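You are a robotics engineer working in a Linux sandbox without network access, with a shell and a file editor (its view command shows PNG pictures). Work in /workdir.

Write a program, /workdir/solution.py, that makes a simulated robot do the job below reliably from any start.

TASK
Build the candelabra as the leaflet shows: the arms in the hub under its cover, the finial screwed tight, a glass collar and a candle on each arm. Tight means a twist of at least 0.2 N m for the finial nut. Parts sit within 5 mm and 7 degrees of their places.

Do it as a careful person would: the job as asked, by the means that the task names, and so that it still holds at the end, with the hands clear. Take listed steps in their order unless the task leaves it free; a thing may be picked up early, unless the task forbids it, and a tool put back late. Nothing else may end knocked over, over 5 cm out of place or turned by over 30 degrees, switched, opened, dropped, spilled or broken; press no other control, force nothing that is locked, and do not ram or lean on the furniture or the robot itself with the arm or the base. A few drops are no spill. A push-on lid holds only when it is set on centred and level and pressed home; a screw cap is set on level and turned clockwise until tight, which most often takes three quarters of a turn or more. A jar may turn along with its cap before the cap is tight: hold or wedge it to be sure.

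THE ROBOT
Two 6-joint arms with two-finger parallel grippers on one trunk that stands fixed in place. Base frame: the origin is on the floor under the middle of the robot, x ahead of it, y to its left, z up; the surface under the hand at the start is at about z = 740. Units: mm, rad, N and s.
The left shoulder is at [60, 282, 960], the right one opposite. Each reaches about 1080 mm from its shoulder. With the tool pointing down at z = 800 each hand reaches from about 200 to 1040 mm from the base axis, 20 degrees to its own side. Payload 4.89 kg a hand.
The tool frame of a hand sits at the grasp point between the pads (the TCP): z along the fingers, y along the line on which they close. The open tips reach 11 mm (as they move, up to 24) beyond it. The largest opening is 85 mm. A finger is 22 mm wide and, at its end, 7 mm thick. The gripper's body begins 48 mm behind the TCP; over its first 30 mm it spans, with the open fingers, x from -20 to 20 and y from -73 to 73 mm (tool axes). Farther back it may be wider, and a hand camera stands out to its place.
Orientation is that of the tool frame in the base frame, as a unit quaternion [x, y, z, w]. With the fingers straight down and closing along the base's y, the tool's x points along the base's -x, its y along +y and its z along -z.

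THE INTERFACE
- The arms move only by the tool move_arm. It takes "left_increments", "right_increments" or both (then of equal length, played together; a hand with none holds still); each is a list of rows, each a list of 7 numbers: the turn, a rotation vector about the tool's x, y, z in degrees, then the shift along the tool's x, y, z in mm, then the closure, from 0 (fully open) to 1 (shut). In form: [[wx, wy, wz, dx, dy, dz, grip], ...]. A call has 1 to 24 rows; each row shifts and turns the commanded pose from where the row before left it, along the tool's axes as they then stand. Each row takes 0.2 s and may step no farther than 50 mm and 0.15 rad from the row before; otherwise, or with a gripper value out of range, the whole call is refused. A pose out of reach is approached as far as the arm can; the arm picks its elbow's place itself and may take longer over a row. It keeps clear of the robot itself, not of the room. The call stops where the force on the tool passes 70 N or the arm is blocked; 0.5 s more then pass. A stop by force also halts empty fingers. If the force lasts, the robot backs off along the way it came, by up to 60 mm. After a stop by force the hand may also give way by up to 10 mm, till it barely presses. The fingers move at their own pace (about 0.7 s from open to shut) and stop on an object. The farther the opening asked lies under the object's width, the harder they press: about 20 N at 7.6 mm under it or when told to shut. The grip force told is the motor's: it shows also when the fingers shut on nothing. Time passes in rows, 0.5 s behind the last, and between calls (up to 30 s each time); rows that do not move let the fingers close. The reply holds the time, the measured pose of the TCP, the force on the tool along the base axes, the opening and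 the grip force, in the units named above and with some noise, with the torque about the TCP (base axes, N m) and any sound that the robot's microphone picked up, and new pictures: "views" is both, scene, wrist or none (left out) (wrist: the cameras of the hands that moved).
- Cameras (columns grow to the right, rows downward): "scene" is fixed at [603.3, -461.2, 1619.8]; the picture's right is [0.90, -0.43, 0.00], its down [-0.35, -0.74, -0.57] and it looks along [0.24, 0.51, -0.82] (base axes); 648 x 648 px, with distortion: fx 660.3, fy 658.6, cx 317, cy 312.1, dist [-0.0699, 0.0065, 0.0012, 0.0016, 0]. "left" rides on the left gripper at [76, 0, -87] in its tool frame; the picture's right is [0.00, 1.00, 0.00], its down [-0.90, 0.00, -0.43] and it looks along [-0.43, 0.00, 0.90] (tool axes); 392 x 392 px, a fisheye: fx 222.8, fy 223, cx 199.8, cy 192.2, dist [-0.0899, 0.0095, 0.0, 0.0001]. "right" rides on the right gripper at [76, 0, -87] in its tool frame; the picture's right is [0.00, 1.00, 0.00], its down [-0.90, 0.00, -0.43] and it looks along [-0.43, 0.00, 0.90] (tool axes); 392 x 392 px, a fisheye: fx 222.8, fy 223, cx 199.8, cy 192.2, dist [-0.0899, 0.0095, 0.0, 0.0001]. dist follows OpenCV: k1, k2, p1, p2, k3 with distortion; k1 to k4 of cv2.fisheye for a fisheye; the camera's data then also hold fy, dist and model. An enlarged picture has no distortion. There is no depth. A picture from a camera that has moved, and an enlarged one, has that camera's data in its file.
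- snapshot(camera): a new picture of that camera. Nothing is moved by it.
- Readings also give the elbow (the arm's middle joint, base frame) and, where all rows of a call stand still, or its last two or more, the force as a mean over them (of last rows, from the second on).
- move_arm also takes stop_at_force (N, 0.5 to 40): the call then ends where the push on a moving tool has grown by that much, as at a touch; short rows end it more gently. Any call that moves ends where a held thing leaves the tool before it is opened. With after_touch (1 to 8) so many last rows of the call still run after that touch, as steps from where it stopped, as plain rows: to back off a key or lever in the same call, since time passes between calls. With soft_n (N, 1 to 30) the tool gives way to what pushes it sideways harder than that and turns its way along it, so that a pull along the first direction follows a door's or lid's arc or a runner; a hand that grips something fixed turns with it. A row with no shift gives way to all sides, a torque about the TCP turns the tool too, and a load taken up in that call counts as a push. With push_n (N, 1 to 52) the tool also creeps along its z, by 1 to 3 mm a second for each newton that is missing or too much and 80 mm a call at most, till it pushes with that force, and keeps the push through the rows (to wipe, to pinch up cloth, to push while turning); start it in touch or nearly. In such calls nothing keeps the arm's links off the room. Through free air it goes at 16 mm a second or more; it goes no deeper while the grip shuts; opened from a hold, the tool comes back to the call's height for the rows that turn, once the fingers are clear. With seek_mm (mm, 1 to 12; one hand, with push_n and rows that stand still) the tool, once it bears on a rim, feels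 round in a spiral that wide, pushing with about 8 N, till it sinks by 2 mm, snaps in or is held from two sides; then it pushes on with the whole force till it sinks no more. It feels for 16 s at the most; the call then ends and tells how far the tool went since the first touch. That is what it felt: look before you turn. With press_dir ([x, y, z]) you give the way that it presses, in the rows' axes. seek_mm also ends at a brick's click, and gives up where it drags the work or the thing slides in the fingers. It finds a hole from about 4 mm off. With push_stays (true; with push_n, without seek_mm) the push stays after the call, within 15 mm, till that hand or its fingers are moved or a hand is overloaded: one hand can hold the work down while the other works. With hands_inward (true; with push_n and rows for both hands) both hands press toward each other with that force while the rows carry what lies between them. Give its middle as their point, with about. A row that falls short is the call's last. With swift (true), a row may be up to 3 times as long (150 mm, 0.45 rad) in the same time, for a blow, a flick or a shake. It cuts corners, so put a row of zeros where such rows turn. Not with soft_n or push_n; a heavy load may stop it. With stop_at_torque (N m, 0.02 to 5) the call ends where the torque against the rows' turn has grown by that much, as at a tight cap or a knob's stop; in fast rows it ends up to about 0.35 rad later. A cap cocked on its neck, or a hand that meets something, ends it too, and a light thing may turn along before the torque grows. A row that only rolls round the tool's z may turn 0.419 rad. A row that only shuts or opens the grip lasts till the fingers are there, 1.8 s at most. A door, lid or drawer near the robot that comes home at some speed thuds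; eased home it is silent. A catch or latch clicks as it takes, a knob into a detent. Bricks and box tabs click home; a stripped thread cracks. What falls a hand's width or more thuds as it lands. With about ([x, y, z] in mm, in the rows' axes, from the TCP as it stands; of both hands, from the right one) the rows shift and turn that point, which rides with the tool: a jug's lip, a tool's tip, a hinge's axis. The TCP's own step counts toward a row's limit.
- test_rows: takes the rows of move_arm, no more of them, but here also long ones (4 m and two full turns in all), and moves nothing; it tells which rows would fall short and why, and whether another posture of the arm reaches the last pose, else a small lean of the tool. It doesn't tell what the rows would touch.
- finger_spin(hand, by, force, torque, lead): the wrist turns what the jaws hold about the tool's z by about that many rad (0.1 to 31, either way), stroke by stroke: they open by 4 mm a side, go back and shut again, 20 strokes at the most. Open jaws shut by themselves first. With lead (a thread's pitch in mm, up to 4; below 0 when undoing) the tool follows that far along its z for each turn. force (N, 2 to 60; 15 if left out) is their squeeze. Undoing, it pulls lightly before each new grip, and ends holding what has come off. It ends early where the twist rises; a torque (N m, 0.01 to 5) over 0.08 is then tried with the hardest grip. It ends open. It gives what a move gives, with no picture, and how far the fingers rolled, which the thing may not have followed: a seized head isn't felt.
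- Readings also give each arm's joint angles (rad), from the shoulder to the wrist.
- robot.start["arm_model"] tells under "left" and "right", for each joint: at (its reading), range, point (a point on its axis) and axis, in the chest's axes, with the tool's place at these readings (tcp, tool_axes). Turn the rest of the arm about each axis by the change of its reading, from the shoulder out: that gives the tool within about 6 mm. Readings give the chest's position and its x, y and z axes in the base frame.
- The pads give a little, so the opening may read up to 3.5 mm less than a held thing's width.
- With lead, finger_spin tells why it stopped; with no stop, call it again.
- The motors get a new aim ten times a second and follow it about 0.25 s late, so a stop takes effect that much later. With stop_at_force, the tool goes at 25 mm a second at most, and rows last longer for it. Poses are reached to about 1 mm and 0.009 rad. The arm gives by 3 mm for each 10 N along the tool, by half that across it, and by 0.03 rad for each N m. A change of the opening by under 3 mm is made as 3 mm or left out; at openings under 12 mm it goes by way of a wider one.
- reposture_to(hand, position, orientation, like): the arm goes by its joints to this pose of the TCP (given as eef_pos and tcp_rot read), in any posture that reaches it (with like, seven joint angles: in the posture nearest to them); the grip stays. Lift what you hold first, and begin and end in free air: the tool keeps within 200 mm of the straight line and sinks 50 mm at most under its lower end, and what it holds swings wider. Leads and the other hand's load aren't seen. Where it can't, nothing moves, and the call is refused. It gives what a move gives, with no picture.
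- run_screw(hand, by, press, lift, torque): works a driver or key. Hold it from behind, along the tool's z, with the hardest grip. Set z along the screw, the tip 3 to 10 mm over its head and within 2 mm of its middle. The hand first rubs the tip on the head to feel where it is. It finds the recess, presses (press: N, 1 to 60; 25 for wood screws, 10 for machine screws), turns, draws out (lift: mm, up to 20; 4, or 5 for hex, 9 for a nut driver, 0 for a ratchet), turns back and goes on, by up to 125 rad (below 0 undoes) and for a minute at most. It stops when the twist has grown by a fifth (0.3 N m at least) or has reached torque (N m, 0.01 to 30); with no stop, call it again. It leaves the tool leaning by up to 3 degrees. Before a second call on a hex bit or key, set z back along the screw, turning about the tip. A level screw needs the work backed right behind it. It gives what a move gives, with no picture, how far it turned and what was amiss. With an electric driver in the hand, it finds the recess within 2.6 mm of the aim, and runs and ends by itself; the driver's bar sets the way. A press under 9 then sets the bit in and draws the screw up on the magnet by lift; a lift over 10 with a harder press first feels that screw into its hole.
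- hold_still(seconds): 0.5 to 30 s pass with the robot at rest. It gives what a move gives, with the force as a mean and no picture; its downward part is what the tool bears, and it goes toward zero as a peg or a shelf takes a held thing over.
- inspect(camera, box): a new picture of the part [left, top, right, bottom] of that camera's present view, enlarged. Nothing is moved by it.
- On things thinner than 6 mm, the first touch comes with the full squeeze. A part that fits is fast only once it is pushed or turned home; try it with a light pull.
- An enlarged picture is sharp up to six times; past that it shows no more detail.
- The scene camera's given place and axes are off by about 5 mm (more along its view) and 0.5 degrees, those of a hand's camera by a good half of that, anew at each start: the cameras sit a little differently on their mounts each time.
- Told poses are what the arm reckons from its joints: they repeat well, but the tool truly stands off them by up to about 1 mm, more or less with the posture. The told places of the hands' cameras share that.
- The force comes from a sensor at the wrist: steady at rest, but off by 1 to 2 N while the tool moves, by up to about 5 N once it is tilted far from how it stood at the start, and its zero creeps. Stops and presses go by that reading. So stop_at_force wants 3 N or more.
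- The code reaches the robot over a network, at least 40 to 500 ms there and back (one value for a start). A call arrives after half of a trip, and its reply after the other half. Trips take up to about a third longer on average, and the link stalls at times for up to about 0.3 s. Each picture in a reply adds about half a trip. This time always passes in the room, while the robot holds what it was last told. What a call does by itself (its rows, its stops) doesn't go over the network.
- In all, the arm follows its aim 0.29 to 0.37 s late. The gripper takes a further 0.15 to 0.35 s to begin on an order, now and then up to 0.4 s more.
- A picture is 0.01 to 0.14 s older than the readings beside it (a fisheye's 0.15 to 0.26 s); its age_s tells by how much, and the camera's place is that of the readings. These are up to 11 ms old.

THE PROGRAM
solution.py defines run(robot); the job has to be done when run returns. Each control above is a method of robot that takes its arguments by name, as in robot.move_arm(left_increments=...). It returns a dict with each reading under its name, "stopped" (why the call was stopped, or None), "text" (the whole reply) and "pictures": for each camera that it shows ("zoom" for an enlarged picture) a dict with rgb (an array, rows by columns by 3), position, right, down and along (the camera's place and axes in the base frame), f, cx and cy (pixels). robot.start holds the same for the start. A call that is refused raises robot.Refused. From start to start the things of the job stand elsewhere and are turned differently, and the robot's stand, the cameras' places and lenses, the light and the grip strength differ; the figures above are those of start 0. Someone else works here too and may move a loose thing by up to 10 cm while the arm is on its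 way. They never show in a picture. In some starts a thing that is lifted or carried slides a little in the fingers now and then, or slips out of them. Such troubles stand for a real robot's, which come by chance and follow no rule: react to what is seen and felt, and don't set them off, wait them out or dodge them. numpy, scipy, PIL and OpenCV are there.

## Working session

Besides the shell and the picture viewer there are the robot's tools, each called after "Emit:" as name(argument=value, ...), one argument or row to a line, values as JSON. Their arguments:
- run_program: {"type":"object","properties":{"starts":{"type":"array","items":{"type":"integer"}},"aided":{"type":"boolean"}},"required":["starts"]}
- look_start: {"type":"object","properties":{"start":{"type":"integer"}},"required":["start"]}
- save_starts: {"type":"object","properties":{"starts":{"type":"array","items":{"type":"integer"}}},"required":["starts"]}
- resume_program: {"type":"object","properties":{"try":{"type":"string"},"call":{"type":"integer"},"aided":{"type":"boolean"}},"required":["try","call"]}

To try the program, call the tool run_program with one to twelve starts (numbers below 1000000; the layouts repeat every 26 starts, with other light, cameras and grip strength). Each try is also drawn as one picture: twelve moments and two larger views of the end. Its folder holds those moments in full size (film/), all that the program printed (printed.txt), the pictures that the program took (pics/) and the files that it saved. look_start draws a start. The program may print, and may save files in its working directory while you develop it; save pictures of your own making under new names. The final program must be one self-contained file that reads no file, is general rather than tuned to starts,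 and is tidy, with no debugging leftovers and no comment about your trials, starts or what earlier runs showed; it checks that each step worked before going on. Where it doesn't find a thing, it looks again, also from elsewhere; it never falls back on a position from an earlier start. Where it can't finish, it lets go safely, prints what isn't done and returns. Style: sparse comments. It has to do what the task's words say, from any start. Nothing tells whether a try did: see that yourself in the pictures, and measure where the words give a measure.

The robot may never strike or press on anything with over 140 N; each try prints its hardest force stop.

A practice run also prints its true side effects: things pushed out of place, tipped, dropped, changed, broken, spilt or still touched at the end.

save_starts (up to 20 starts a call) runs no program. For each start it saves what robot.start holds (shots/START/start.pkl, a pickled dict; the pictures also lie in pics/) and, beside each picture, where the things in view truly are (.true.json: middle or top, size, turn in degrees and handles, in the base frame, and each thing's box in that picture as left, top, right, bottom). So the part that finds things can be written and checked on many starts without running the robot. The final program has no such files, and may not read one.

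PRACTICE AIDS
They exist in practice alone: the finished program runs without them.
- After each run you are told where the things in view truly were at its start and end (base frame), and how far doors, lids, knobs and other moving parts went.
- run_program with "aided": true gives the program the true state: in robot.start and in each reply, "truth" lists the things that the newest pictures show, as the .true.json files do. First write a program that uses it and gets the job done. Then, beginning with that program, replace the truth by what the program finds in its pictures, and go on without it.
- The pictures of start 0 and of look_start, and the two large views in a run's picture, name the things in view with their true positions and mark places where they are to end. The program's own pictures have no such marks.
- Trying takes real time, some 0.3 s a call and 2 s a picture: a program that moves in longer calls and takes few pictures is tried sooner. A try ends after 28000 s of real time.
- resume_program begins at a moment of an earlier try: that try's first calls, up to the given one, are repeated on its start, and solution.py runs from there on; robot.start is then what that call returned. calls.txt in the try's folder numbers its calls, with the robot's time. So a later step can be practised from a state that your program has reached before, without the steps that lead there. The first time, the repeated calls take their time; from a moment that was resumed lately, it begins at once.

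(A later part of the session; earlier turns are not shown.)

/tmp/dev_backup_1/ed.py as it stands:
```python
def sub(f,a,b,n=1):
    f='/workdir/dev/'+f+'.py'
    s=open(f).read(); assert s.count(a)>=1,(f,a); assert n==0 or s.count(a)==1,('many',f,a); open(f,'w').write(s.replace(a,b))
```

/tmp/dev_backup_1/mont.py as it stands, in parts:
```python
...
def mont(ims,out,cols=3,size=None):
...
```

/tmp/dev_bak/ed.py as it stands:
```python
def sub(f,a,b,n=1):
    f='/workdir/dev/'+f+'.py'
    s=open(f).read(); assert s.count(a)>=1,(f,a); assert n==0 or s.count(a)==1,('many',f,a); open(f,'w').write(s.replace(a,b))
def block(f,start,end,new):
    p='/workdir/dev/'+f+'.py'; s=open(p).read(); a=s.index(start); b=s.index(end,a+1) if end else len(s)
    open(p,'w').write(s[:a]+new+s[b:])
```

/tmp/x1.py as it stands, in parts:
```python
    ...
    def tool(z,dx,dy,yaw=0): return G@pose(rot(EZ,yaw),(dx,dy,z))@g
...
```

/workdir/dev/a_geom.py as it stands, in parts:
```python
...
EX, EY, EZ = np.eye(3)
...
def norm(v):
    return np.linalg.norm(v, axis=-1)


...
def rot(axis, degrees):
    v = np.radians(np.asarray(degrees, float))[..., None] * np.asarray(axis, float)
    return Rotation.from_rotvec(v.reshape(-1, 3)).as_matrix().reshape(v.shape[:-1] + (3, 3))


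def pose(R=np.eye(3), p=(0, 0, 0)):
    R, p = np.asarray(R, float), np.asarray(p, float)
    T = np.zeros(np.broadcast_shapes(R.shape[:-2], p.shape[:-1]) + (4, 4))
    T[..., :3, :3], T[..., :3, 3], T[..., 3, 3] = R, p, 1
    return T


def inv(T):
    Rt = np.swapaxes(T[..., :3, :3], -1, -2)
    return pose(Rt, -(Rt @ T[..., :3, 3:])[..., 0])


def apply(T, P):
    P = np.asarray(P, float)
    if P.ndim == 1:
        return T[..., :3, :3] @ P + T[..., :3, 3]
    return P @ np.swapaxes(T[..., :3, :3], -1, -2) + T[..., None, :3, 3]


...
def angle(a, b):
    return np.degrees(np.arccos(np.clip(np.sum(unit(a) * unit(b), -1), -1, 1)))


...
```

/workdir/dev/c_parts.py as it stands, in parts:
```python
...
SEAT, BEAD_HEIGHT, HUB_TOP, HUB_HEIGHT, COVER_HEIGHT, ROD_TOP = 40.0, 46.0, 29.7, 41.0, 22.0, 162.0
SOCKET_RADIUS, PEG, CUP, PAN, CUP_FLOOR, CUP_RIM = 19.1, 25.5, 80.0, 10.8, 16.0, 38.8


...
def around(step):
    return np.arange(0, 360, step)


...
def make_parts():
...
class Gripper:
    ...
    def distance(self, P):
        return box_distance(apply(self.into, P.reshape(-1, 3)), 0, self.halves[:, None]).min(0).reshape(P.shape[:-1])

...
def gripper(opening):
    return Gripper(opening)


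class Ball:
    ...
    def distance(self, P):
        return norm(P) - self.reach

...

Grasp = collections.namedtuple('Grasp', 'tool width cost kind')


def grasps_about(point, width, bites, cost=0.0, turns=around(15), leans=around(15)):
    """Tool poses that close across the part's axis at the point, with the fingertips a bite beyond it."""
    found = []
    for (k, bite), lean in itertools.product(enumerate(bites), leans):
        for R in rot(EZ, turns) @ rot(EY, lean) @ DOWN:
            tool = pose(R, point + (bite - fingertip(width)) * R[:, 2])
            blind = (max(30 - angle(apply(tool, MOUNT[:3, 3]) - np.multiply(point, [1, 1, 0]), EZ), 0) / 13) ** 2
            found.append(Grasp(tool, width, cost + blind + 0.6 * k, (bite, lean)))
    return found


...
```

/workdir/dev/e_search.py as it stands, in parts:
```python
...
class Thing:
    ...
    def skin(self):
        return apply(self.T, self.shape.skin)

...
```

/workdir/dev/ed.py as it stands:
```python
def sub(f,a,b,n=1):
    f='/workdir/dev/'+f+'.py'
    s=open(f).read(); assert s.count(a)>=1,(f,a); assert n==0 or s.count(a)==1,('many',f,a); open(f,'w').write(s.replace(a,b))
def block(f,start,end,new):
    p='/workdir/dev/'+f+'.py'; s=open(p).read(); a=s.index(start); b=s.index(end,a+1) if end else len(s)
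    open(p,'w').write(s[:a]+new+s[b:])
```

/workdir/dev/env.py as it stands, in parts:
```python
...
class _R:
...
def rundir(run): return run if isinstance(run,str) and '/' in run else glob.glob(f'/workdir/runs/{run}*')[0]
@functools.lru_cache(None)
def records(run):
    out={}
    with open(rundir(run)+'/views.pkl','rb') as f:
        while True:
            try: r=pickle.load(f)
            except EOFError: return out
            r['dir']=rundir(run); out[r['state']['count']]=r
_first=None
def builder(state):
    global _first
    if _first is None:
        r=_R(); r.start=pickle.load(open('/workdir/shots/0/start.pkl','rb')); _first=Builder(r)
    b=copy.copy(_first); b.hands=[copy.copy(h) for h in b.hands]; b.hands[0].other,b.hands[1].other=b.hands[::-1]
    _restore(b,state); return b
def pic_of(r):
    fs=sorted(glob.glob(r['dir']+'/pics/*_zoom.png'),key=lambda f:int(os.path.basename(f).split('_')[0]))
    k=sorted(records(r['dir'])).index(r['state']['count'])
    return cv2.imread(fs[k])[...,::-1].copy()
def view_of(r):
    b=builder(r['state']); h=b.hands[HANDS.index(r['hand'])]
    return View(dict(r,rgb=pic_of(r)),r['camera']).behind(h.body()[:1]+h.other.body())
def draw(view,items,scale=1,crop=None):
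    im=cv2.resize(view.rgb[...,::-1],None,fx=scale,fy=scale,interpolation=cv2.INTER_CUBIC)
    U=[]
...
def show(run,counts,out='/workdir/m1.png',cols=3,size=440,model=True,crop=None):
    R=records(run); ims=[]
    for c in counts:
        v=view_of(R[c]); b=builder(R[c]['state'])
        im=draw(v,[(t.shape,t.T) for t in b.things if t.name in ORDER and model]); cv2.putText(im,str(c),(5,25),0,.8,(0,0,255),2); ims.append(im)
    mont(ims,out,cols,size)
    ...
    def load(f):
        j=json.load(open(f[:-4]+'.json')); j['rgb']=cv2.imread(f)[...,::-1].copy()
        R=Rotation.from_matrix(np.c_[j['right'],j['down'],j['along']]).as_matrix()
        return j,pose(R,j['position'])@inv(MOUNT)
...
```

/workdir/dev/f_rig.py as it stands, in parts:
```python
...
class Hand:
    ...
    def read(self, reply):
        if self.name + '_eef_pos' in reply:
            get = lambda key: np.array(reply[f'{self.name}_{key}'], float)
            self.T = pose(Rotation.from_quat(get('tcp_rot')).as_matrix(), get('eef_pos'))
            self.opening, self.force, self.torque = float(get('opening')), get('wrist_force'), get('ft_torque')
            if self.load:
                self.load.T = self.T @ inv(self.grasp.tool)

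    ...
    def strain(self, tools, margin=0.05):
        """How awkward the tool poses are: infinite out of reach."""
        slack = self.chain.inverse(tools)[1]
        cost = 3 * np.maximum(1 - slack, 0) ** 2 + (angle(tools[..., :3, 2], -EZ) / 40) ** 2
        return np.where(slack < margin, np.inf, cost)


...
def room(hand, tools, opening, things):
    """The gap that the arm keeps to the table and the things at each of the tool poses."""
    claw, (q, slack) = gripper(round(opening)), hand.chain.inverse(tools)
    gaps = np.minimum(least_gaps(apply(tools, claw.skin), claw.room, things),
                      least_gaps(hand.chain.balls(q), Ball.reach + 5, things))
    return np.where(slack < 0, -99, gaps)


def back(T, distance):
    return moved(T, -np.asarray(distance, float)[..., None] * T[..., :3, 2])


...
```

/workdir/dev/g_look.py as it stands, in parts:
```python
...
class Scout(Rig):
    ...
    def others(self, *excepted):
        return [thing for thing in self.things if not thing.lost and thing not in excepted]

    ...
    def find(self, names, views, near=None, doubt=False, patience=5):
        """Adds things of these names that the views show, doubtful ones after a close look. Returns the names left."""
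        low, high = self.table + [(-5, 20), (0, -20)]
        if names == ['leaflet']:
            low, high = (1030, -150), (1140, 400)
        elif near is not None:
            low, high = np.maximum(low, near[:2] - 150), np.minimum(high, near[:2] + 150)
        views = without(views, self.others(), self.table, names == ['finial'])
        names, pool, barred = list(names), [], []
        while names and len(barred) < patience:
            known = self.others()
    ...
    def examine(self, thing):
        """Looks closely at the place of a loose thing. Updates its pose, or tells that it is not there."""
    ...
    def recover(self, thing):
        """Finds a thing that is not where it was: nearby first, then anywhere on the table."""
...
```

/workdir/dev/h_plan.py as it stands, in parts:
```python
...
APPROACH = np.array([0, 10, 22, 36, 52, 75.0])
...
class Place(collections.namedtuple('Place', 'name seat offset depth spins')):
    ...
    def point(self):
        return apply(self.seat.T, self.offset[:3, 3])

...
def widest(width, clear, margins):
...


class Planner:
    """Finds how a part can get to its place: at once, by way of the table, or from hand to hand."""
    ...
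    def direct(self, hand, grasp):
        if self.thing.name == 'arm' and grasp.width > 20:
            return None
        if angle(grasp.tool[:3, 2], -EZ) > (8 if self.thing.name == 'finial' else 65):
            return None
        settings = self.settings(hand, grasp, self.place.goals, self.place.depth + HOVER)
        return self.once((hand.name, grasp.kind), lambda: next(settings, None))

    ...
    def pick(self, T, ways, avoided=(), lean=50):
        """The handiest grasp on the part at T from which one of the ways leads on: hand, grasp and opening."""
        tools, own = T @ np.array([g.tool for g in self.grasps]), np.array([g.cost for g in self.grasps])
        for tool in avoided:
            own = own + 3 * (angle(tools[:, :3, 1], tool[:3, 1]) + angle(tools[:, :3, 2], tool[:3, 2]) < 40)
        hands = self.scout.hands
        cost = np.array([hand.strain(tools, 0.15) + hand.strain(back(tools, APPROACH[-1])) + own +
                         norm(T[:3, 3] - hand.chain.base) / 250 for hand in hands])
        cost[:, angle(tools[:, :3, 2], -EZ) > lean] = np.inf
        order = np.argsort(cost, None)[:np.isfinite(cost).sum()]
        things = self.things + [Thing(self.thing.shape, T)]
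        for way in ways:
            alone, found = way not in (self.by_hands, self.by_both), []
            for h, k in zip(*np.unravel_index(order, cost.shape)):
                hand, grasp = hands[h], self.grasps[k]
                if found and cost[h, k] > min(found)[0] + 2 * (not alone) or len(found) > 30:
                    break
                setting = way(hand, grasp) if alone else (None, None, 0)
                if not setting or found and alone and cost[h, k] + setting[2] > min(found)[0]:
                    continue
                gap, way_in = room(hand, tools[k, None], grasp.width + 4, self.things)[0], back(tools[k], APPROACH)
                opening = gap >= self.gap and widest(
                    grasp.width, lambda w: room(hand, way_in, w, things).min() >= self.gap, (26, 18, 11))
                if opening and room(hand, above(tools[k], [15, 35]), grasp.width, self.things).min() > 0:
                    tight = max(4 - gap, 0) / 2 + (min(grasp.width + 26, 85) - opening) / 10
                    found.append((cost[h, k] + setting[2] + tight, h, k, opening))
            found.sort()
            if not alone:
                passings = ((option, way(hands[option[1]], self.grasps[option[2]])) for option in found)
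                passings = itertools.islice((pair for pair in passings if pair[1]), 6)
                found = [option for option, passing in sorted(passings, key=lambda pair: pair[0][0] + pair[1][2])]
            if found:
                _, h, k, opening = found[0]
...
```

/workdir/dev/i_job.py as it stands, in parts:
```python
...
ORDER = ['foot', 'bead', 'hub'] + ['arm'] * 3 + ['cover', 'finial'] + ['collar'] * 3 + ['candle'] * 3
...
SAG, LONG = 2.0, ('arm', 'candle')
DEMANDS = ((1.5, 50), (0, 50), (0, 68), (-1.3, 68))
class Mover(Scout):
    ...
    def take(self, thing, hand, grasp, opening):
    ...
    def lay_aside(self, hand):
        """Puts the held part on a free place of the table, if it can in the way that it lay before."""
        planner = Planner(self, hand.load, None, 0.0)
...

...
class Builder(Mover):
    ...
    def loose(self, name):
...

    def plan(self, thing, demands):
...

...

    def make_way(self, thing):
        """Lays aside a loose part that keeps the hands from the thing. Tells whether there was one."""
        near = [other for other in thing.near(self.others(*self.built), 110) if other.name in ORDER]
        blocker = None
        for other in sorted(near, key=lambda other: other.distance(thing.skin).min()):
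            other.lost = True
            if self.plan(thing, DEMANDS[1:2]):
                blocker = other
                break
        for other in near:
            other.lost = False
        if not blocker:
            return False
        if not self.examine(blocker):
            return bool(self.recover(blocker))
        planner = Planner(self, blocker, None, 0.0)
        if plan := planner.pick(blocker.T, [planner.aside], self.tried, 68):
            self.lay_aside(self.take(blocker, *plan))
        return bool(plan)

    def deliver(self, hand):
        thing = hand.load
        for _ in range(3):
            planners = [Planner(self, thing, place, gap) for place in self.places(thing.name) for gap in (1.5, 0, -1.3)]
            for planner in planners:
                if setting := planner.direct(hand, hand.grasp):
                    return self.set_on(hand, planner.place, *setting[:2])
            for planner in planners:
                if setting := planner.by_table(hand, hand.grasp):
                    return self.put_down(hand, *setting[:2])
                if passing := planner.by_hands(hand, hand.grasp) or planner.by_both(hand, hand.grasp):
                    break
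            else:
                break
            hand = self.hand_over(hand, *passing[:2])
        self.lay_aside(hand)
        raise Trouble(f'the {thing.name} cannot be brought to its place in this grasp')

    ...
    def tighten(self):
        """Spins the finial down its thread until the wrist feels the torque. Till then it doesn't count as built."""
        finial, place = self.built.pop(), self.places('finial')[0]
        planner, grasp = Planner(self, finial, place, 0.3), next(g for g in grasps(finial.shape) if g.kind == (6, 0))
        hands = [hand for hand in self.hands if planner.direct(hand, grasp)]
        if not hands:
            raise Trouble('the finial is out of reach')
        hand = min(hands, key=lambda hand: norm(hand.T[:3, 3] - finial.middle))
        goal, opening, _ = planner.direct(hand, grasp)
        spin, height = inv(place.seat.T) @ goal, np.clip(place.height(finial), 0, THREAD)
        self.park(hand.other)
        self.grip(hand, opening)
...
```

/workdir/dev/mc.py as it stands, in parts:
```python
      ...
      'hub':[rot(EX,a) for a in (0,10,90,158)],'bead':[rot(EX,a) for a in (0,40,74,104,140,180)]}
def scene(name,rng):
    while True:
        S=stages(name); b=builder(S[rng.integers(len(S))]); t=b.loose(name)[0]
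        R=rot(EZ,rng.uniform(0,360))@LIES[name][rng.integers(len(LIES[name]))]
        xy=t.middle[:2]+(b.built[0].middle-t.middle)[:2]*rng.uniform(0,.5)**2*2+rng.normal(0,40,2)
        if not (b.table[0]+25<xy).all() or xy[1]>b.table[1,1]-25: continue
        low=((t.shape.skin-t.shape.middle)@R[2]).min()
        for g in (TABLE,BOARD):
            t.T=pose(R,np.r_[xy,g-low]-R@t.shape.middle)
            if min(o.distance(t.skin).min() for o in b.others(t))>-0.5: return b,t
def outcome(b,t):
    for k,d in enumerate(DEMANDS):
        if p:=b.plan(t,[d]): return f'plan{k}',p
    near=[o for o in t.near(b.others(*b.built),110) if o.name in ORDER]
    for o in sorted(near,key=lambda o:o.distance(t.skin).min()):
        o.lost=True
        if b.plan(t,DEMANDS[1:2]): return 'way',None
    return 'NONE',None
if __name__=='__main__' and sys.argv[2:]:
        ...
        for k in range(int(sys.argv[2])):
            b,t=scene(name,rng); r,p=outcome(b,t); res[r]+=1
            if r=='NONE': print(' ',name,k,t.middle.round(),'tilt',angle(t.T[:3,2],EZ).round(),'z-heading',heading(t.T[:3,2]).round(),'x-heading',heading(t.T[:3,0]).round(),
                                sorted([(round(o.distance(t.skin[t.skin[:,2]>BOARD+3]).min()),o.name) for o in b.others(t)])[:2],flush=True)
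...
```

```bash
cd /workdir; python3 - <<'E'
import sys; sys.path.insert(0,'dev')
from ed import *
sub('c_parts',"""SOCKET_RADIUS, PEG, CUP, PAN, CUP_FLOOR, CUP_RIM = 19.1, 25.5, 80.0, 10.8, 16.0, 38.8
""","""SOCKET_RADIUS, PEG, HEAD, CUP, PAN, CUP_FLOOR, CUP_RIM = 19.1, 25.5, 11.5, 80.0, 10.8, 16.0, 38.8
""")
block('c_parts',"@functools.lru_cache(None)\ndef grasps(shape):",None,'''@functools.lru_cache(None)
def grasps(shape):
    if shape.name == 'arm':
        found = grasps_about((4, 0, 6.5), HEAD, (4.5, 3), 0, turns=[0, 180], leans=range(-40, 41, 8))
        found += grasps_about((CUP, 0, 27), 25, (9, 5), 0.5)
        stem = pose(rot(EY, 135), (36, 0, -8))
        found += [grasp._replace(tool=stem @ grasp.tool, cost=4) for grasp in
                  grasps_about(np.zeros(3), 8, (6, 4), turns=around(15), leans=ACROSS)]
        found = [grasp._replace(kind=k) for k, grasp in enumerate(found)]
    else:
        height, width, bites = {
            'foot': (140, 8, (12,)), 'bead': (23, 51, (11, 7)), 'hub': (22, 58, (8, 4)),
            'cover': (6, 54, (3.5, 1.5, -0.5)), 'collar': (14, 58, (8, 4)), 'finial': (9, 27, (6, 3)),
            'candle': (62, 18, (12, 6))}[shape.name]
        found = grasps_about((0, 0, height), width, bites)
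    if shape.name == 'candle':  # for one that lies: by its lower end, to be passed on, or with the very fingertips
        found += grasps_about((0, 0, 22), width, (7, 4), 1.0, leans=ACROSS)
        found += grasps_about((0, 0, height), width, (3,), 1.5)

    def fits(grasp):
        claw = gripper(round(grasp.width) + 3)
        return (shape.distance(apply(grasp.tool, claw.skin)) - claw.room).min() > 0
    return [grasp for grasp in found if fits(grasp)]
''')
sub('c_parts',"""Grasp = collections.namedtuple('Grasp', 'tool width cost kind')
""","""Grasp = collections.namedtuple('Grasp', 'tool width cost kind')
ACROSS = (75, 90, 105, 255, 270, 285)
""")
sub('h_plan',"if self.thing.name == 'arm' and grasp.width > 20:","if self.thing.name == 'arm' and grasp.width != HEAD:")
E
cat > /tmp/t.py <<'E'
exec(open('/workdir/dev/env.py').read())
b=builder(dict(count=0,table=None,things=[],built=[],hands=[]))
knots = [(9, 5), (18, 4.85), (28, 0.5), (38, -10.2), (50, -19), (64, -21), (73, -17), (81, 0)]
C=CubicSpline(np.arange(8), knots)(np.linspace(0, 7, 400))
# width of the stem between 22 mm wide jaws along its length
for k in range(60,340,15):
    best=None
    for a in np.radians(np.arange(-90,90,1.)):
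        t=np.array([np.cos(a),np.sin(a)]); n=np.array([-t[1],t[0]]); s=(C-C[k])@t; h=((C-C[k])@n)[(abs(s)<11)&(norm(C-C[k])<20)]
        w=np.ptp(h)+7.7
        if best is None or w<best[0]: best=(w,np.degrees(a),C[k]+n*(h.max()+h.min())/2)
    print(C[k].round(1),round(best[0],1),round(best[1]),best[2].round(1))
G=grasps(b.kit['arm']); print(collections.Counter(g.width for g in G))
print([ (round(angle(g.tool[:3,2],EY)),round(angle(g.tool[:3,2],-EZ))) for g in G if g.width==8])
E
python3 /tmp/t.py
```

```text
[18.5  4.8] 9.9 -14 [18.3  3.8]
[21.1  4.2] 10.6 -19 [20.7  2.8]
[23.8  3.2] 10.6 -25 [23.2  1.9]
[26.4  1.7] 10.3 -31 [25.8  0.6]
[29.  -0.4] 9.8 -37 [28.5 -1.2]
[31.6 -3. ] 9.0 -43 [31.3 -3.4]
[34.2 -6. ] 8.2 -46 [34.2 -6. ]
[36.9 -9. ] 8.4 -45 [37.1 -8.8]
[ 39.7 -11.9] 8.9 -42 [ 40.1 -11.5]
[ 42.7 -14.6] 9.4 -37 [ 43.1 -13.9]
[ 45.8 -16.9] 9.8 -30 [ 46.4 -16. ]
[ 49.3 -18.7] 10.0 -23 [ 49.7 -17.6]
[ 53. -20.] 9.8 -16 [ 53.3 -19. ]
[ 56.9 -20.7] 9.7 -9 [ 57.  -19.7]
[ 60.6 -21. ] 10.1 1 [ 60.6 -19.9]
[ 64. -21.] 11.3 11 [ 63.7 -19.5]
[ 66.9 -20.7] 12.3 20 [ 66.1 -18.7]
[ 69.3 -19.9] 12.6 28 [ 68.2 -17.8]
[ 71.4 -18.6] 12.4 35 [ 70.1 -16.7]
Counter({25: 672, 8: 152, 11.5: 44})
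[(90, 150), (104, 147), (119, 141), (133, 132), (147, 122), (159, 111), (165, 101), (159, 90), (21, 90), (15, 101), (21, 111), (33, 122), (47, 132), (61, 141), (76, 147), (90, 135), (135, 120), (150, 111), (165, 101), (180, 90), (165, 79), (15, 79), (0, 90), (15, 101), (30, 111), (45, 120), (90, 120), (147, 99), (159, 90), (165, 79), (159, 69), (147, 58), (33, 58), (21, 69), (15, 79), (21, 90), (33, 99), (33, 58), (21, 69), (15, 79), (21, 90), (33, 99), (90, 120), (147, 99), (159, 90), (165, 79), (159, 69), (147, 58), (15, 79), (0, 90), (15, 101), (30, 111), (45, 120), (90, 135), (135, 120), (150, 111), (165, 101), (180, 90), (165, 79), (21, 90), (15, 101), (21, 111), (33, 122), (47, 132), (61, 141), (76, 147), (90, 150), (104, 147), (119, 141), (133, 132), (147, 122), (159, 111), (165, 101), (159, 90), (90, 150), (104, 147), (119, 141), (133, 132), (147, 122), (159, 111), (165, 101), (159, 90), (21, 90), (15, 101), (21, 111), (33, 122), (47, 132), (61, 141), (76, 147), (90, 135), (135, 120), (150, 111), (165, 101), (180, 90), (165, 79), (150, 69), (30, 69), (15, 79), (0, 90), (15, 101), (30, 111), (45, 120), (90, 120), (147, 99), (159, 90), (165, 79), (159, 69), (147, 58), (33, 58), (21, 69), (15, 79), (21, 90), (33, 99), (33, 58), (21, 69), (15, 79), (21, 90), (33, 99), (90, 120), (147, 99), (159, 90), (165, 79), (159, 69), (147, 58), (30, 69), (15, 79), (0, 90), (15, 101), (30, 111), (45, 120), (90, 135), (135, 120), (150, 111), (165, 101), (180, 90), (165, 79), (150, 69), (21, 90), (15, 101), (21, 111), (33, 122), (47, 132), (61, 141), (76, 147), (90, 150), (104, 147), (119, 141), (133, 132), (147, 122), (159, 111), (165, 101), (159, 90)]
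```

```bash
cd /workdir; python3 - <<'E'
import sys; sys.path.insert(0,'dev')
from ed import *
sub('c_parts',"""        stem = pose(rot(EY, 135), (36, 0, -8))
        found += [grasp._replace(tool=stem @ grasp.tool, cost=4) for grasp in
                  grasps_about(np.zeros(3), 8, (6, 4), turns=around(15), leans=ACROSS)]
""","""        stem = grasps_about(np.zeros(3), 8, (6, 4), 4, turns=ACROSS, leans=ACROSS)
        found += [grasp._replace(tool=pose(rot(EY, 136), (35.3, 0, -7.2)) @ grasp.tool) for grasp in stem]
""")
block('i_job',"    def make_way(self, thing):","    def deliver(self, hand):",'''    def make_way(self, thing):
        """Lays aside a loose part that keeps the hands from the thing, or else the thing. Tells whether it could."""
        near = [other for other in thing.near(self.others(*self.built), 110) if other.name in ORDER]
        blocker = thing
        for other in sorted(near, key=lambda other: other.distance(thing.skin).min()):
            other.lost = True
            if self.plan(thing, DEMANDS[1:2]):
                blocker = other
                break
        for other in near:
            other.lost = False
        if blocker is not thing and not self.examine(blocker):
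            return bool(self.recover(blocker))
        for part, (gap, lean) in itertools.product((blocker, thing), DEMANDS[2:]):
            planner = Planner(self, part, None, gap)
            if plan := planner.pick(part.T, [planner.aside], self.tried, lean):
                self.lay_aside(self.take(part, *plan))
                return True
        return False

''')
s=open('dev/mc.py').read()
s=s.replace("""    return 'NONE',None""","""    for o in near: o.lost=False
    for gap,lean in DEMANDS[2:]:
        P=Planner(b,t,None,gap)
        if p:=P.pick(t.T,[P.aside],(),lean): return 'aside',p
    return 'NONE',None""")
s=s.replace("res[r]+=1","res[r+(f'w{p[1].width}b{p[1].kind[0] if name==\"candle\" else \"\"}' if p and name in LONG else '')]+=1")
s=s.replace("        if not (b.table[0]+25","        if FAR: xy=np.array([rng.uniform(1000,1110),rng.uniform(-450,650)])\n        if not (b.table[0]+25")
s=s.replace("def scene(","FAR=os.environ.get('FAR')\ndef scene(").replace("if r=='NONE':","if r=='NONE' or FAR:").replace("print(' ',name,k,","print(' ',r,name,k,")
open('dev/mc.py','w').write(s)
E
cat > /tmp/t.py <<'E'
exec(open('/workdir/dev/mc.py').read())
for run,name in ((78,'arm'),(80,'candle'),(82,'candle'),(85,'candle'),(87,'candle'),(88,'candle'),(89,'candle')):
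    f=sorted(glob.glob(f'/workdir/runs/031_start{run}/state_*.pkl'),key=lambda f:int(f.split('_')[-1][:-4]))[-1]
    b=builder(pickle.load(open(f,'rb'))); t=b.loose(name)[0]; t0=time.time()
    r,p=outcome(b,t); print(run,t.middle,r,p and (p[0].name,p[1][1:],p[2],angle((t.T@p[1].tool)[:3,2],-EZ)),time.time()-t0)
E
( (python3 /tmp/t.py; FAR=1 timeout 400 python3 dev/mc.py arm 24) > /tmp/m1.txt 2>&1 &  timeout 560 python3 dev/mc.py candle,arm 44 > /tmp/m2.txt 2>&1; wait); cut -c1-150 /tmp/m1.txt /tmp/m2.txt
```

```text
78 [964.34 459.51 752.97] plan0 ('left', (8, 4.6, 1260), 26, np.float64(8.838650952332532)) 1.7185909748077393
80 [ 910.84 -143.84  756.73] NONE None 142.79581499099731
82 [ 820.17 -207.16  756.96] plan0 ('right', (18, 1.6, (4, 270)), 44, np.float64(0.39808652069873335)) 2.7670352458953857
85 [ 823.25 -171.95  758.28] plan0 ('right', (18, 1.6, (4, 270)), 36, np.float64(0.5180419701625243)) 5.25634503364563
87 [ 830.69 -141.89  764.91] plan0 ('right', (18, 1.6, (4, 105)), 44, np.float64(0.5448071387742043)) 3.576659679412842
88 [ 747.41 -162.38  756.4 ] plan0 ('right', (18, 1.6, (4, 90)), 44, np.float64(1.0375058609577101)) 4.896389007568359
89 [ 923.67 -129.32  755.54] NONE None 105.5996196269989
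  NONE arm 0 [1094. -413.  754.] tilt 102.0 z-heading -76.0 x-heading -164.0 [(168, 'tray'), (178, 'leaflet')]
  way arm 1 [1110.  629.  755.] tilt 85.0 z-heading 151.0 x-heading -119.0 [(129, 'rack'), (213, 'arm')]
  NONE arm 2 [1069. -358.  754.] tilt 102.0 z-heading 33.0 x-heading 122.0 [(24, 'leaflet'), (86, 'finial')]
  plan0 arm 3 [1037. -285.  761.] tilt 117.0 z-heading -163.0 x-heading -77.0 [(62, 'finial'), (74, 'tray')]
  plan0 arm 4 [1022. -350.  755.] tilt 85.0 z-heading 17.0 x-heading -73.0 [(42, 'tray'), (68, 'candle')]
  NONE arm 5 [1040. -334.  754.] tilt 102.0 z-heading 19.0 x-heading 108.0 [(75, 'tray'), (106, 'candle')]
  NONE arm 6 [1109.  594.  754.] tilt 102.0 z-heading 62.0 x-heading -26.0 [(137, 'leaflet'), (151, 'arm')]
  NONE arm 7 [1106. -434.  754.] tilt 102.0 z-heading 64.0 x-heading -24.0 [(120, 'tray'), (129, 'leaflet')]
  NONE arm 8 [1098.  455.  761.] tilt 117.0 z-heading -93.0 x-heading -7.0 [(110, 'rack'), (117, 'leaflet')]
  NONE arm 9 [1030.  323.  761.] tilt 117.0 z-heading -83.0 x-heading 4.0 [(2, 'leaflet'), (35, 'rack')]
  plan0 arm 10 [1064. -236.  754.] tilt 102.0 z-heading 149.0 x-heading 60.0 [(69, 'leaflet'), (106, 'tray')]
  plan0 arm 11 [1084.  557.  755.] tilt 85.0 z-heading 52.0 x-heading 142.0 [(153, 'rack'), (245, 'leaflet')]
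  plan1 arm 12 [1055. -270.  755.] tilt 85.0 z-heading 117.0 x-heading 26.0 [(20, 'collar'), (57, 'leaflet')]
  plan0 arm 13 [1087. -348.  754.] tilt 102.0 z-heading -157.0 x-heading 114.0 [(37, 'collar'), (119, 'tray')]
  NONE arm 14 [1020.  609.  754.] tilt 102.0 z-heading -18.0 x-heading 71.0 [(64, 'rack'), (152, 'arm')]
  NONE arm 15 [1101. -378.  761.] tilt 117.0 z-heading 87.0 x-heading 173.0 [(159, 'tray'), (199, 'candle')]
  plan0 arm 16 [1035.  426.  761.] tilt 117.0 z-heading 118.0 x-heading 31.0 [(15, 'arm'), (35, 'rack')]
  plan0 arm 17 [1045. -450.  755.] tilt 85.0 z-heading -139.0 x-heading 130.0 [(113, 'finial'), (177, 'tray')]
  NONE arm 18 [1108.  478.  754.] tilt 102.0 z-heading 35.0 x-heading -53.0 [(118, 'rack'), (126, 'leaflet')]
  plan0 arm 19 [1013.  577.  755.] tilt 85.0 z-heading 81.0 x-heading 171.0 [(51, 'rack'), (94, 'arm')]
  plan0 arm 20 [1003. -270.  755.] tilt 85.0 z-heading 28.0 x-heading 119.0 [(10, 'leaflet'), (64, 'tray')]
  NONE arm 21 [1015. -106.  761.] tilt 117.0 z-heading 59.0 x-heading -27.0 [(19, 'tray'), (20, 'leaflet')]
  NONE arm 22 [1107. -332.  755.] tilt 85.0 z-heading -64.0 x-heading 26.0 [(114, 'leaflet'), (123, 'tray')]
  plan0 arm 23 [1080. -359.  755.] tilt 85.0 z-heading -128.0 x-heading 142.0 [(41, 'leaflet'), (89, 'finial')]
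arm {'NONE': 12, 'way': 1, 'plan0w25b': 8, 'plan0w8b': 2, 'plan1w8b': 1} 35s
  NONE candle 10 [950.  -9. 749.] tilt 90.0 z-heading 118.0 x-heading -152.0 [(7, 'tray'), (34, 'leaflet')]
```

```bash
cd /workdir; python3 - <<'E'
import sys; sys.path.insert(0,'dev')
from ed import *
sub('c_parts',"(bite, lean)))","(bite, lean, point[2])))")
sub('c_parts',"""    if shape.name == 'candle':  # for one that lies: by its lower end, to be passed on, or with the very fingertips
        found += grasps_about((0, 0, 22), width, (7, 4), 1.0, leans=ACROSS)
        found += grasps_about((0, 0, height), width, (3,), 1.5)
""","""    if shape.name == 'candle':  # one that lies is taken wherever there is room
        for height, cost in (22, 1), (9, 1.5), (42, 2), (73, 2):
            found += grasps_about((0, 0, height), width, (7, 4), cost, leans=ACROSS)
""")
sub('i_job',"planner, grasp = Planner(self, finial, place, 0.3), next(g for g in grasps(finial.shape) if g.kind == (6, 0))",
 "planner, grasp = Planner(self, finial, place, 0.3), grasps(finial.shape)[0]")
sub('g_look',"low, high = self.table + [(-5, 20), (0, -20)]","low, high = self.table + [(-5, 20), (60 * doubt, -20)]")
E
cat > /tmp/t.py <<'E'
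exec(open('/workdir/dev/mc.py').read())
import cProfile,pstats
print(grasps(make_parts()[5])[0])
for run,name in ((80,'candle'),(89,'candle')):
    f=sorted(glob.glob(f'/workdir/runs/031_start{run}/state_*.pkl'),key=lambda f:int(f.split('_')[-1][:-4]))[-1]
    b=builder(pickle.load(open(f,'rb'))); t=b.loose(name)[0]; t0=time.time()
    h=b.hands[1]; G=grasps(t.shape); tools=t.T@np.array([g.tool for g in G]); ks=np.flatnonzero((angle(tools[:,:3,2],-EZ)<68)&np.isfinite(h.strain(tools,.15)))
    print(len(G),len(ks),sorted([(round(float(room(h,tools[k,None],22,b.others(t))[0]),1),round(float(room(h,back(tools[k],APPROACH),29,b.others(t)).min()),1),G[k].kind[::2],int(angle(tools[k,:3,2],-EZ))) for k in ks])[-8:])
    pr=cProfile.Profile(); r,p=pr.runcall(outcome,b,t); print(run,t.middle,r,p and (p[0].name,p[1][1:],p[2],angle((t.T@p[1].tool)[:3,2],-EZ)),time.time()-t0)
    pstats.Stats(pr).sort_stats('cumtime').print_stats('h_plan',8)
E
python3 /tmp/t.py 2>&1 | grep -v "^$" | cut -c1-330
```

```text
Grasp(tool=array([[-1.  ,  0.  ,  0.  ,  0.  ],
       [ 0.  ,  1.  ,  0.  ,  0.  ],
       [ 0.  ,  0.  , -1.  , 27.24],
       [ 0.  ,  0.  ,  0.  ,  1.  ]]), width=27, cost=0.0, kind=(6, np.int64(0), 9))
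2232 350 [(-2.5, -3.2, (4, 42), 21), (-2.5, -3.2, (4, 42), 21), (-2.5, -3.0, (4, 42), 0), (-2.5, -3.0, (4, 42), 0), (-2.5, -3.0, (7, 9), 0), (-2.5, -3.0, (7, 9), 0), (-2.5, -3.0, (7, 42), 0), (-2.5, -3.0, (7, 42), 0)]
80 [ 910.84 -143.84  756.73] NONE None 251.65320444107056
         143911974 function calls (143911601 primitive calls) in 248.931 seconds
   Ordered by: cumulative time
   List reduced from 180 to 21 due to restriction <'h_plan'>
   List reduced from 21 to 8 due to restriction <8>
   ncalls  tottime  percall  cumtime  percall filename:lineno(function)
      8/6    0.032    0.004  248.930   41.488 /workdir/dev/h_plan.py:154(pick)
      752    0.023    0.000  242.592    0.323 /workdir/dev/h_plan.py:88(aside)
     6982    0.850    0.000  242.566    0.035 /workdir/dev/h_plan.py:58(settings)
      824    0.037    0.000  242.514    0.294 /workdir/dev/h_plan.py:95(<genexpr>)
    77198    0.212    0.000  232.657    0.003 /workdir/dev/h_plan.py:52(leaving)
      341    0.001    0.000    4.195    0.012 /workdir/dev/h_plan.py:36(widest)
      429    0.002    0.000    4.193    0.010 /workdir/dev/h_plan.py:37(<genexpr>)
      592    0.003    0.000    4.154    0.007 /workdir/dev/h_plan.py:56(<lambda>)
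2232 321 [(-2.8, -2.5, (4, 9), 14), (-2.8, -2.5, (4, 9), 14), (-2.6, -3.0, (4, 73), 15), (-2.6, -3.0, (4, 73), 15), (-1.8, -2.2, (4, 9), 15), (-1.8, -2.2, (4, 9), 15), (-0.7, -0.2, (4, 73), 14), (-0.7, -0.2, (4, 73), 14)]
89 [ 923.67 -129.32  755.54] aside ('right', (18, 2.6, (4, 105, 73)), 44, np.float64(14.183652191460936)) 142.85338401794434
         80663221 function calls (80662716 primitive calls) in 140.032 seconds
   Ordered by: cumulative time
   List reduced from 190 to 25 due to restriction <'h_plan'>
   List reduced from 25 to 8 due to restriction <8>
   ncalls  tottime  percall  cumtime  percall filename:lineno(function)
      7/6    0.032    0.005  140.031   23.339 /workdir/dev/h_plan.py:154(pick)
      593    0.019    0.000  133.046    0.224 /workdir/dev/h_plan.py:88(aside)
      669    0.024    0.000  132.985    0.199 /workdir/dev/h_plan.py:95(<genexpr>)
     4813    0.466    0.000  132.964    0.028 /workdir/dev/h_plan.py:58(settings)
    39555    0.105    0.000  126.792    0.003 /workdir/dev/h_plan.py:52(leaving)
      397    0.002    0.000    5.024    0.013 /workdir/dev/h_plan.py:36(widest)
      485    0.002    0.000    5.021    0.010 /workdir/dev/h_plan.py:37(<genexpr>)
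      707    0.003    0.000    4.957    0.007 /workdir/dev/h_plan.py:56(<lambda>)
```

```bash
cd /workdir; cat > /tmp/t.py <<'E'
exec(open('/workdir/dev/mc.py').read())
for run,name in ((80,'candle'),(89,'candle')):
    f=sorted(glob.glob(f'/workdir/runs/031_start{run}/state_*.pkl'),key=lambda f:int(f.split('_')[-1][:-4]))[-1]
    b=builder(pickle.load(open(f,'rb'))); t=b.loose(name)[0]; t0=time.time()
    tray=next(o for o in b.things if o.name=='tray'); print(tray.T[:3,3],apply(inv(tray.T)@t.T,np.array([[0,0,0],[0,0,94.]])))
    h=b.hands[1]; G=grasps(t.shape); tools=t.T@np.array([g.tool for g in G]); ks=np.flatnonzero((angle(tools[:,:3,2],-EZ)<20)&np.isfinite(h.strain(tools,.15)))
    seen=set()
    for k in ks[np.argsort(angle(tools[ks,:3,2],-EZ))]:
        if G[k].kind[::2] in seen: continue
        seen.add(G[k].kind[::2]); claw=gripper(22); P=apply(tools[k],claw.skin)
        g,o=min(((o.distance(P)-claw.room).min(),o.name) for o in b.others(t)); i=np.argmin(tray.distance(P)-claw.room)
        print(G[k].kind,round(g,1),o,apply(inv(tray.T),P[i]),claw.skin[i])
E
python3 /tmp/t.py 2>&1 | cut -c1-200; python3 - <<'E'
exec(open('/workdir/dev/env.py').read())
ims=[]
for run in ('031_start80','031_start89'):
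    R=records(run); cs=sorted(R)[-1:]
    for c in cs:
        v=view_of(R[c]); ims.append(v.rgb[...,::-1].copy())
mont(ims,'/workdir/m1.png',2,560)
E
```

```text
[ 815.68 -175.17  740.16] [[-61.96  53.2   16.28]
 [-12.15 132.92  16.86]]
(12, np.int64(90), 62) -3.2 tray [-49.99 105.94   4.78] [-11.   -17.8   24.58]
(6, np.int64(90), 62) -3.0 tray [-14.39  83.58  20.85] [-11.    24.25  14.53]
(7, 90, 22) -2.8 tray [-61.53  87.49  19.87] [  7.33 -17.8   14.35]
(4, 270, 22) -3.0 tray [-66.39  73.28  12.55] [ 7.33 14.4  24.58]
(7, 90, 9) -2.5 tray [-72.3   70.24  19.74] [  0.   -17.8   14.35]
(4, 90, 9) -3.0 tray [-65.5   74.7   12.56] [  7.33 -14.4   24.58]
(4, 270, 42) -2.5 tray [-60.64  88.9   19.47] [11.   17.8  17.76]
(7, 270, 42) -2.5 tray [-60.64  88.9   19.88] [11.   17.8  14.35]
(7, 270, 73) -3.2 tray [-3.87 98.65 17.  ] [  3.67 -24.25  10.98]
(4, 270, 73) -3.2 tray [-3.99 98.73 16.47] [  3.67 -24.25  14.53]
[ 819.25 -153.69  741.38] [[-45.47  59.35  14.71]
 [-12.08 147.21  13.39]]
(7, 270, 22) -3.2 tray [-14.11  82.78  17.53] [-11.   -21.    14.53]
(4, 90, 22) -3.2 tray [-14.1   82.83  20.53] [11.   21.   14.53]
(4, 270, 9) -3.0 tray [-61.02  86.75  20.62] [-11.    24.25  14.53]
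(7, 270, 9) -3.0 tray [-61.02  86.71  17.62] [-11.    24.25  14.53]
(12, np.int64(105), 62) -3.9 tray [ -8.58 106.25   3.94] [-7.33 17.8  21.17]
(6, np.int64(255), 62) -3.2 tray [-4.62 98.56 11.87] [ 11.   -24.25  18.08]
(4, 105, 42) -3.0 tray [-12.54  77.79  20.97] [-11.    24.25  10.98]
(7, 255, 42) -3.2 tray [-50.37  96.52   4.78] [11.   17.8  24.58]
(7, 105, 73) -3.6 tray [-12.43 115.26   4.41] [-11.    11.    24.58]
(4, 255, 73) -0.7 tray [-36.44 123.6    7.27] [11.   14.4  24.58]
```

View /workdir/m1.png

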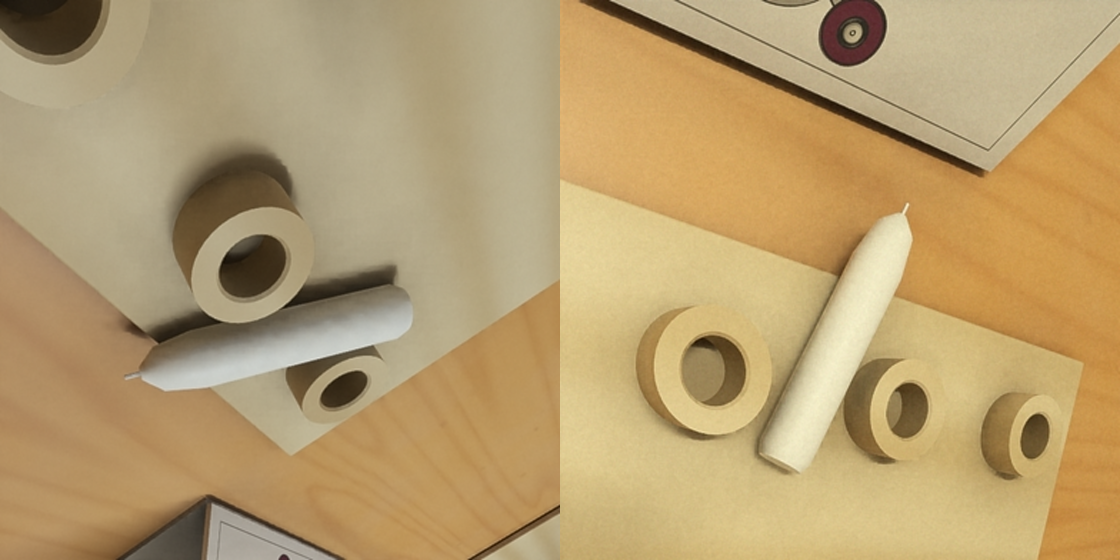

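```bash
cd /workdir; python3 - <<'E'
import sys; sys.path.insert(0,'dev')
from ed import *
sub('c_parts',"for height, cost in (22, 1), (9, 1.5), (42, 2), (73, 2):","for height, cost in (22, 1), (10, 1.5), (42, 2), (72, 2), (-2, 3), (80, 3):")
sub('h_plan',"""                setting = way(hand, grasp) if alone else (None, None, 0)
                if not setting or found and alone and cost[h, k] + setting[2] > min(found)[0]:
                    continue
                gap, way_in = room(hand, tools[k, None], grasp.width + 4, self.things)[0], back(tools[k], APPROACH)
                opening = gap >= self.gap and widest(
                    grasp.width, lambda w: room(hand, way_in, w, things).min() >= self.gap, (26, 18, 11))
""","""                setting = (way != self.aside or gap(h, k) >= self.gap) and way(hand, grasp) if alone else (0, 0, 0)
                if not setting or found and alone and cost[h, k] + setting[2] > min(found)[0]:
                    continue
                way_in = back(tools[k], APPROACH)
                opening = gap(h, k) >= self.gap and widest(
                    grasp.width, lambda w: room(hand, way_in, w, things).min() >= self.gap, (26, 18, 11))
""")
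sub('h_plan',"tight = max(4 - gap, 0) / 2","tight = max(4 - gap(h, k), 0) / 2")
sub('h_plan',"""        things = self.things + [Thing(self.thing.shape, T)]
        for way in ways:
""","""        things = self.things + [Thing(self.thing.shape, T)]

        @functools.lru_cache(None)
        def gap(h, k):
            return room(hands[h], tools[k, None], self.grasps[k].width + 4, self.things)[0]

        for way in ways:
""")
E
cat > /tmp/t.py <<'E'
exec(open('/workdir/dev/mc.py').read())
for run,name in ((78,'arm'),(80,'candle'),(82,'candle'),(85,'candle'),(87,'candle'),(88,'candle'),(89,'candle')):
    f=sorted(glob.glob(f'/workdir/runs/031_start{run}/state_*.pkl'),key=lambda f:int(f.split('_')[-1][:-4]))[-1]
    b=builder(pickle.load(open(f,'rb'))); t=b.loose(name)[0]; t0=time.time()
    r,p=outcome(b,t); print(run,t.middle,r,p and (p[0].name,p[1][1:],p[2],angle((t.T@p[1].tool)[:3,2],-EZ)),time.time()-t0)
E
( (python3 /tmp/t.py; timeout 400 python3 dev/mc.py arm 60) > /tmp/m1.txt 2>&1 &  timeout 560 python3 dev/mc.py candle 40 > /tmp/m2.txt 2>&1; wait); cut -c1-250 /tmp/m1.txt /tmp/m2.txt
```

```text
78 [964.34 459.51 752.97] plan0 ('left', (8, 4.6, 1260), 26, np.float64(8.838650952332532)) 2.207090139389038
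80 [ 910.84 -143.84  756.73] NONE None 5.68845009803772
82 [ 820.17 -207.16  756.96] plan0 ('right', (18, 1.6, (4, 270, 22)), 44, np.float64(0.39808652069873335)) 2.9333462715148926
85 [ 823.25 -171.95  758.28] plan0 ('right', (18, 1.6, (4, 270, 22)), 36, np.float64(0.5180419701625243)) 4.865396976470947
87 [ 830.69 -141.89  764.91] plan0 ('right', (18, 1.5, (7, 105, 10)), 44, np.float64(0.5448071387742043)) 3.0602526664733887
88 [ 747.41 -162.38  756.4 ] plan0 ('right', (18, 1.6, (4, 90, 22)), 44, np.float64(1.0375058609577101)) 3.6922922134399414
89 [ 923.67 -129.32  755.54] aside ('right', (18, 2.6, (4, 105, 72)), 44, np.float64(14.183652191460936)) 6.3362133502960205
  NONE arm 43 [759.  95. 769.] tilt 117.0 z-heading -57.0 x-heading -143.0 [(1, 'foot'), (17, 'bead')]
arm {'plan0w25b': 56, 'plan0w8b': 3, 'NONE': 1} 91s
  NONE candle 10 [950.  -9. 749.] tilt 90.0 z-heading 118.0 x-heading -152.0 [(7, 'tray'), (34, 'leaflet')]
candle {'plan0w18b7': 6, 'plan1w18b4': 6, 'plan3w18b4': 1, 'plan0w18b4': 22, 'NONE': 1, 'asidew18b6': 3, 'asidew18b4': 1} 421s
```

```bash
cd /workdir; sed -n '184,204p' runs/031_start87/trace.txt | cut -c1-200; python3 - <<'E'
exec(open('/workdir/dev/env.py').read())
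R=records('031_start87'); cs=[c for c in R if 186<c<196]; print(cs)
show('031_start87',cs,size=420)
for c in cs: print([ (t['centre'],t['tilt']) for t in R[c]['truth'] if 'arm' in t['name'] and t['centre'][2]>800])
E
```

```text
184 t=457.0 move_arm {'left_increments': 1} [813.8, 518.7, 806.1] [-0.6, -0.3, -0.7] [0.01, -0.08, 0.02] 11.9  left joints allow a turn about the tool's z of: [1.047, -4.887]
185 t=459.8 move_arm {'left_increments': 7, 'stop_at_force': 22} [813.4, 518.4, 840.9] [-0.3, 0.0, -1.9] [-0.01, -0.07, 0.01] 11.9  left joints allow a turn about the tool's z of: [1.047, -4.887]
186 t=465.9 move_arm {'left_increments': 24} [726.5, 201.1, 959.0] [-0.7, 0.6, -2.4] [-0.1, -0.08, 0.01] 11.9  left joints allow a turn about the tool's z of: [2.793, -3.142]
187 t=468.4 move_arm {'left_increments': 6} [713.8, 104.0, 980.7] [-0.3, 0.2, -1.9] [-0.06, -0.01, 0.0] 11.9  left joints allow a turn about the tool's z of: [3.316, -2.793]
188 t=470.0 hold_still {'seconds': 0.5}   
189 t=470.0 inspect {'camera': 'left'}   
190 t=475.3 move_arm {'right_increments': 14} [661.8, 17.1, 981.7] [-0.1, -0.8, 1.2] [-0.1, 0.1, 0.07] 85.0  right joints allow a turn about the tool's z of: [3.491, -2.618]
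191 t=476.8 hold_still {'seconds': 0.5}   
192 t=476.8 inspect {'camera': 'right'}   
193 t=476.8 inspect {'camera': 'left'}   
194 t=476.8 inspect {'camera': 'left'}   
195 t=483.4 hold_still {'seconds': 0.5}   
196 t=483.4 inspect {'camera': 'left'}   
197 t=486.0 move_arm {'right_increments': 1} [662.1, 16.6, 981.6] [-0.2, -0.7, 0.9] [-0.09, 0.05, 0.03] 85.0  right joints allow a turn about the tool's z of: [3.491, -2.618]
198 t=487.6 hold_still {'seconds': 0.5}   
199 t=487.6 inspect {'camera': 'right'}   
200 t=487.6 inspect {'camera': 'left'}   
201 t=487.6 inspect {'camera': 'left'}   
202 t=495.7 move_arm {'left_increments': 11} [817.9, 54.5, 819.0] [-0.9, 0.6, 0.7] [-0.05, -0.03, 0.03] 11.9  left joints allow a turn about the tool's z of: [3.142, -2.793]
203 t=498.3 move_arm {'left_increments': 6, 'stop_at_force': 4} [816.9, 53.5, 801.6] [0.4, 0.1, 0.3] [-0.02, -0.04, 0.02] 0.0 stopped in row 6 (left hand): the held thing left the tool; the commanded 
204 t=500.2 move_arm {'left_increments': 1} [816.8, 53.4, 801.7] [-0.1, -0.3, -1.1] [0.02, -0.02, 0.01] 11.9  left joints allow a turn about the tool's z of: [3.142, -2.793]
[189, 192, 193, 194]
[([690.0, 103.0, 847.0], 0), ([742.0, 105.0, 916.0], 49)]
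[([690.0, 103.0, 847.0], 0), ([742.0, 105.0, 916.0], 49)]
[([690.0, 103.0, 847.0], 0), ([742.0, 105.0, 916.0], 49)]
[([690.0, 103.0, 847.0], 0), ([742.0, 105.0, 916.0], 50)]
```

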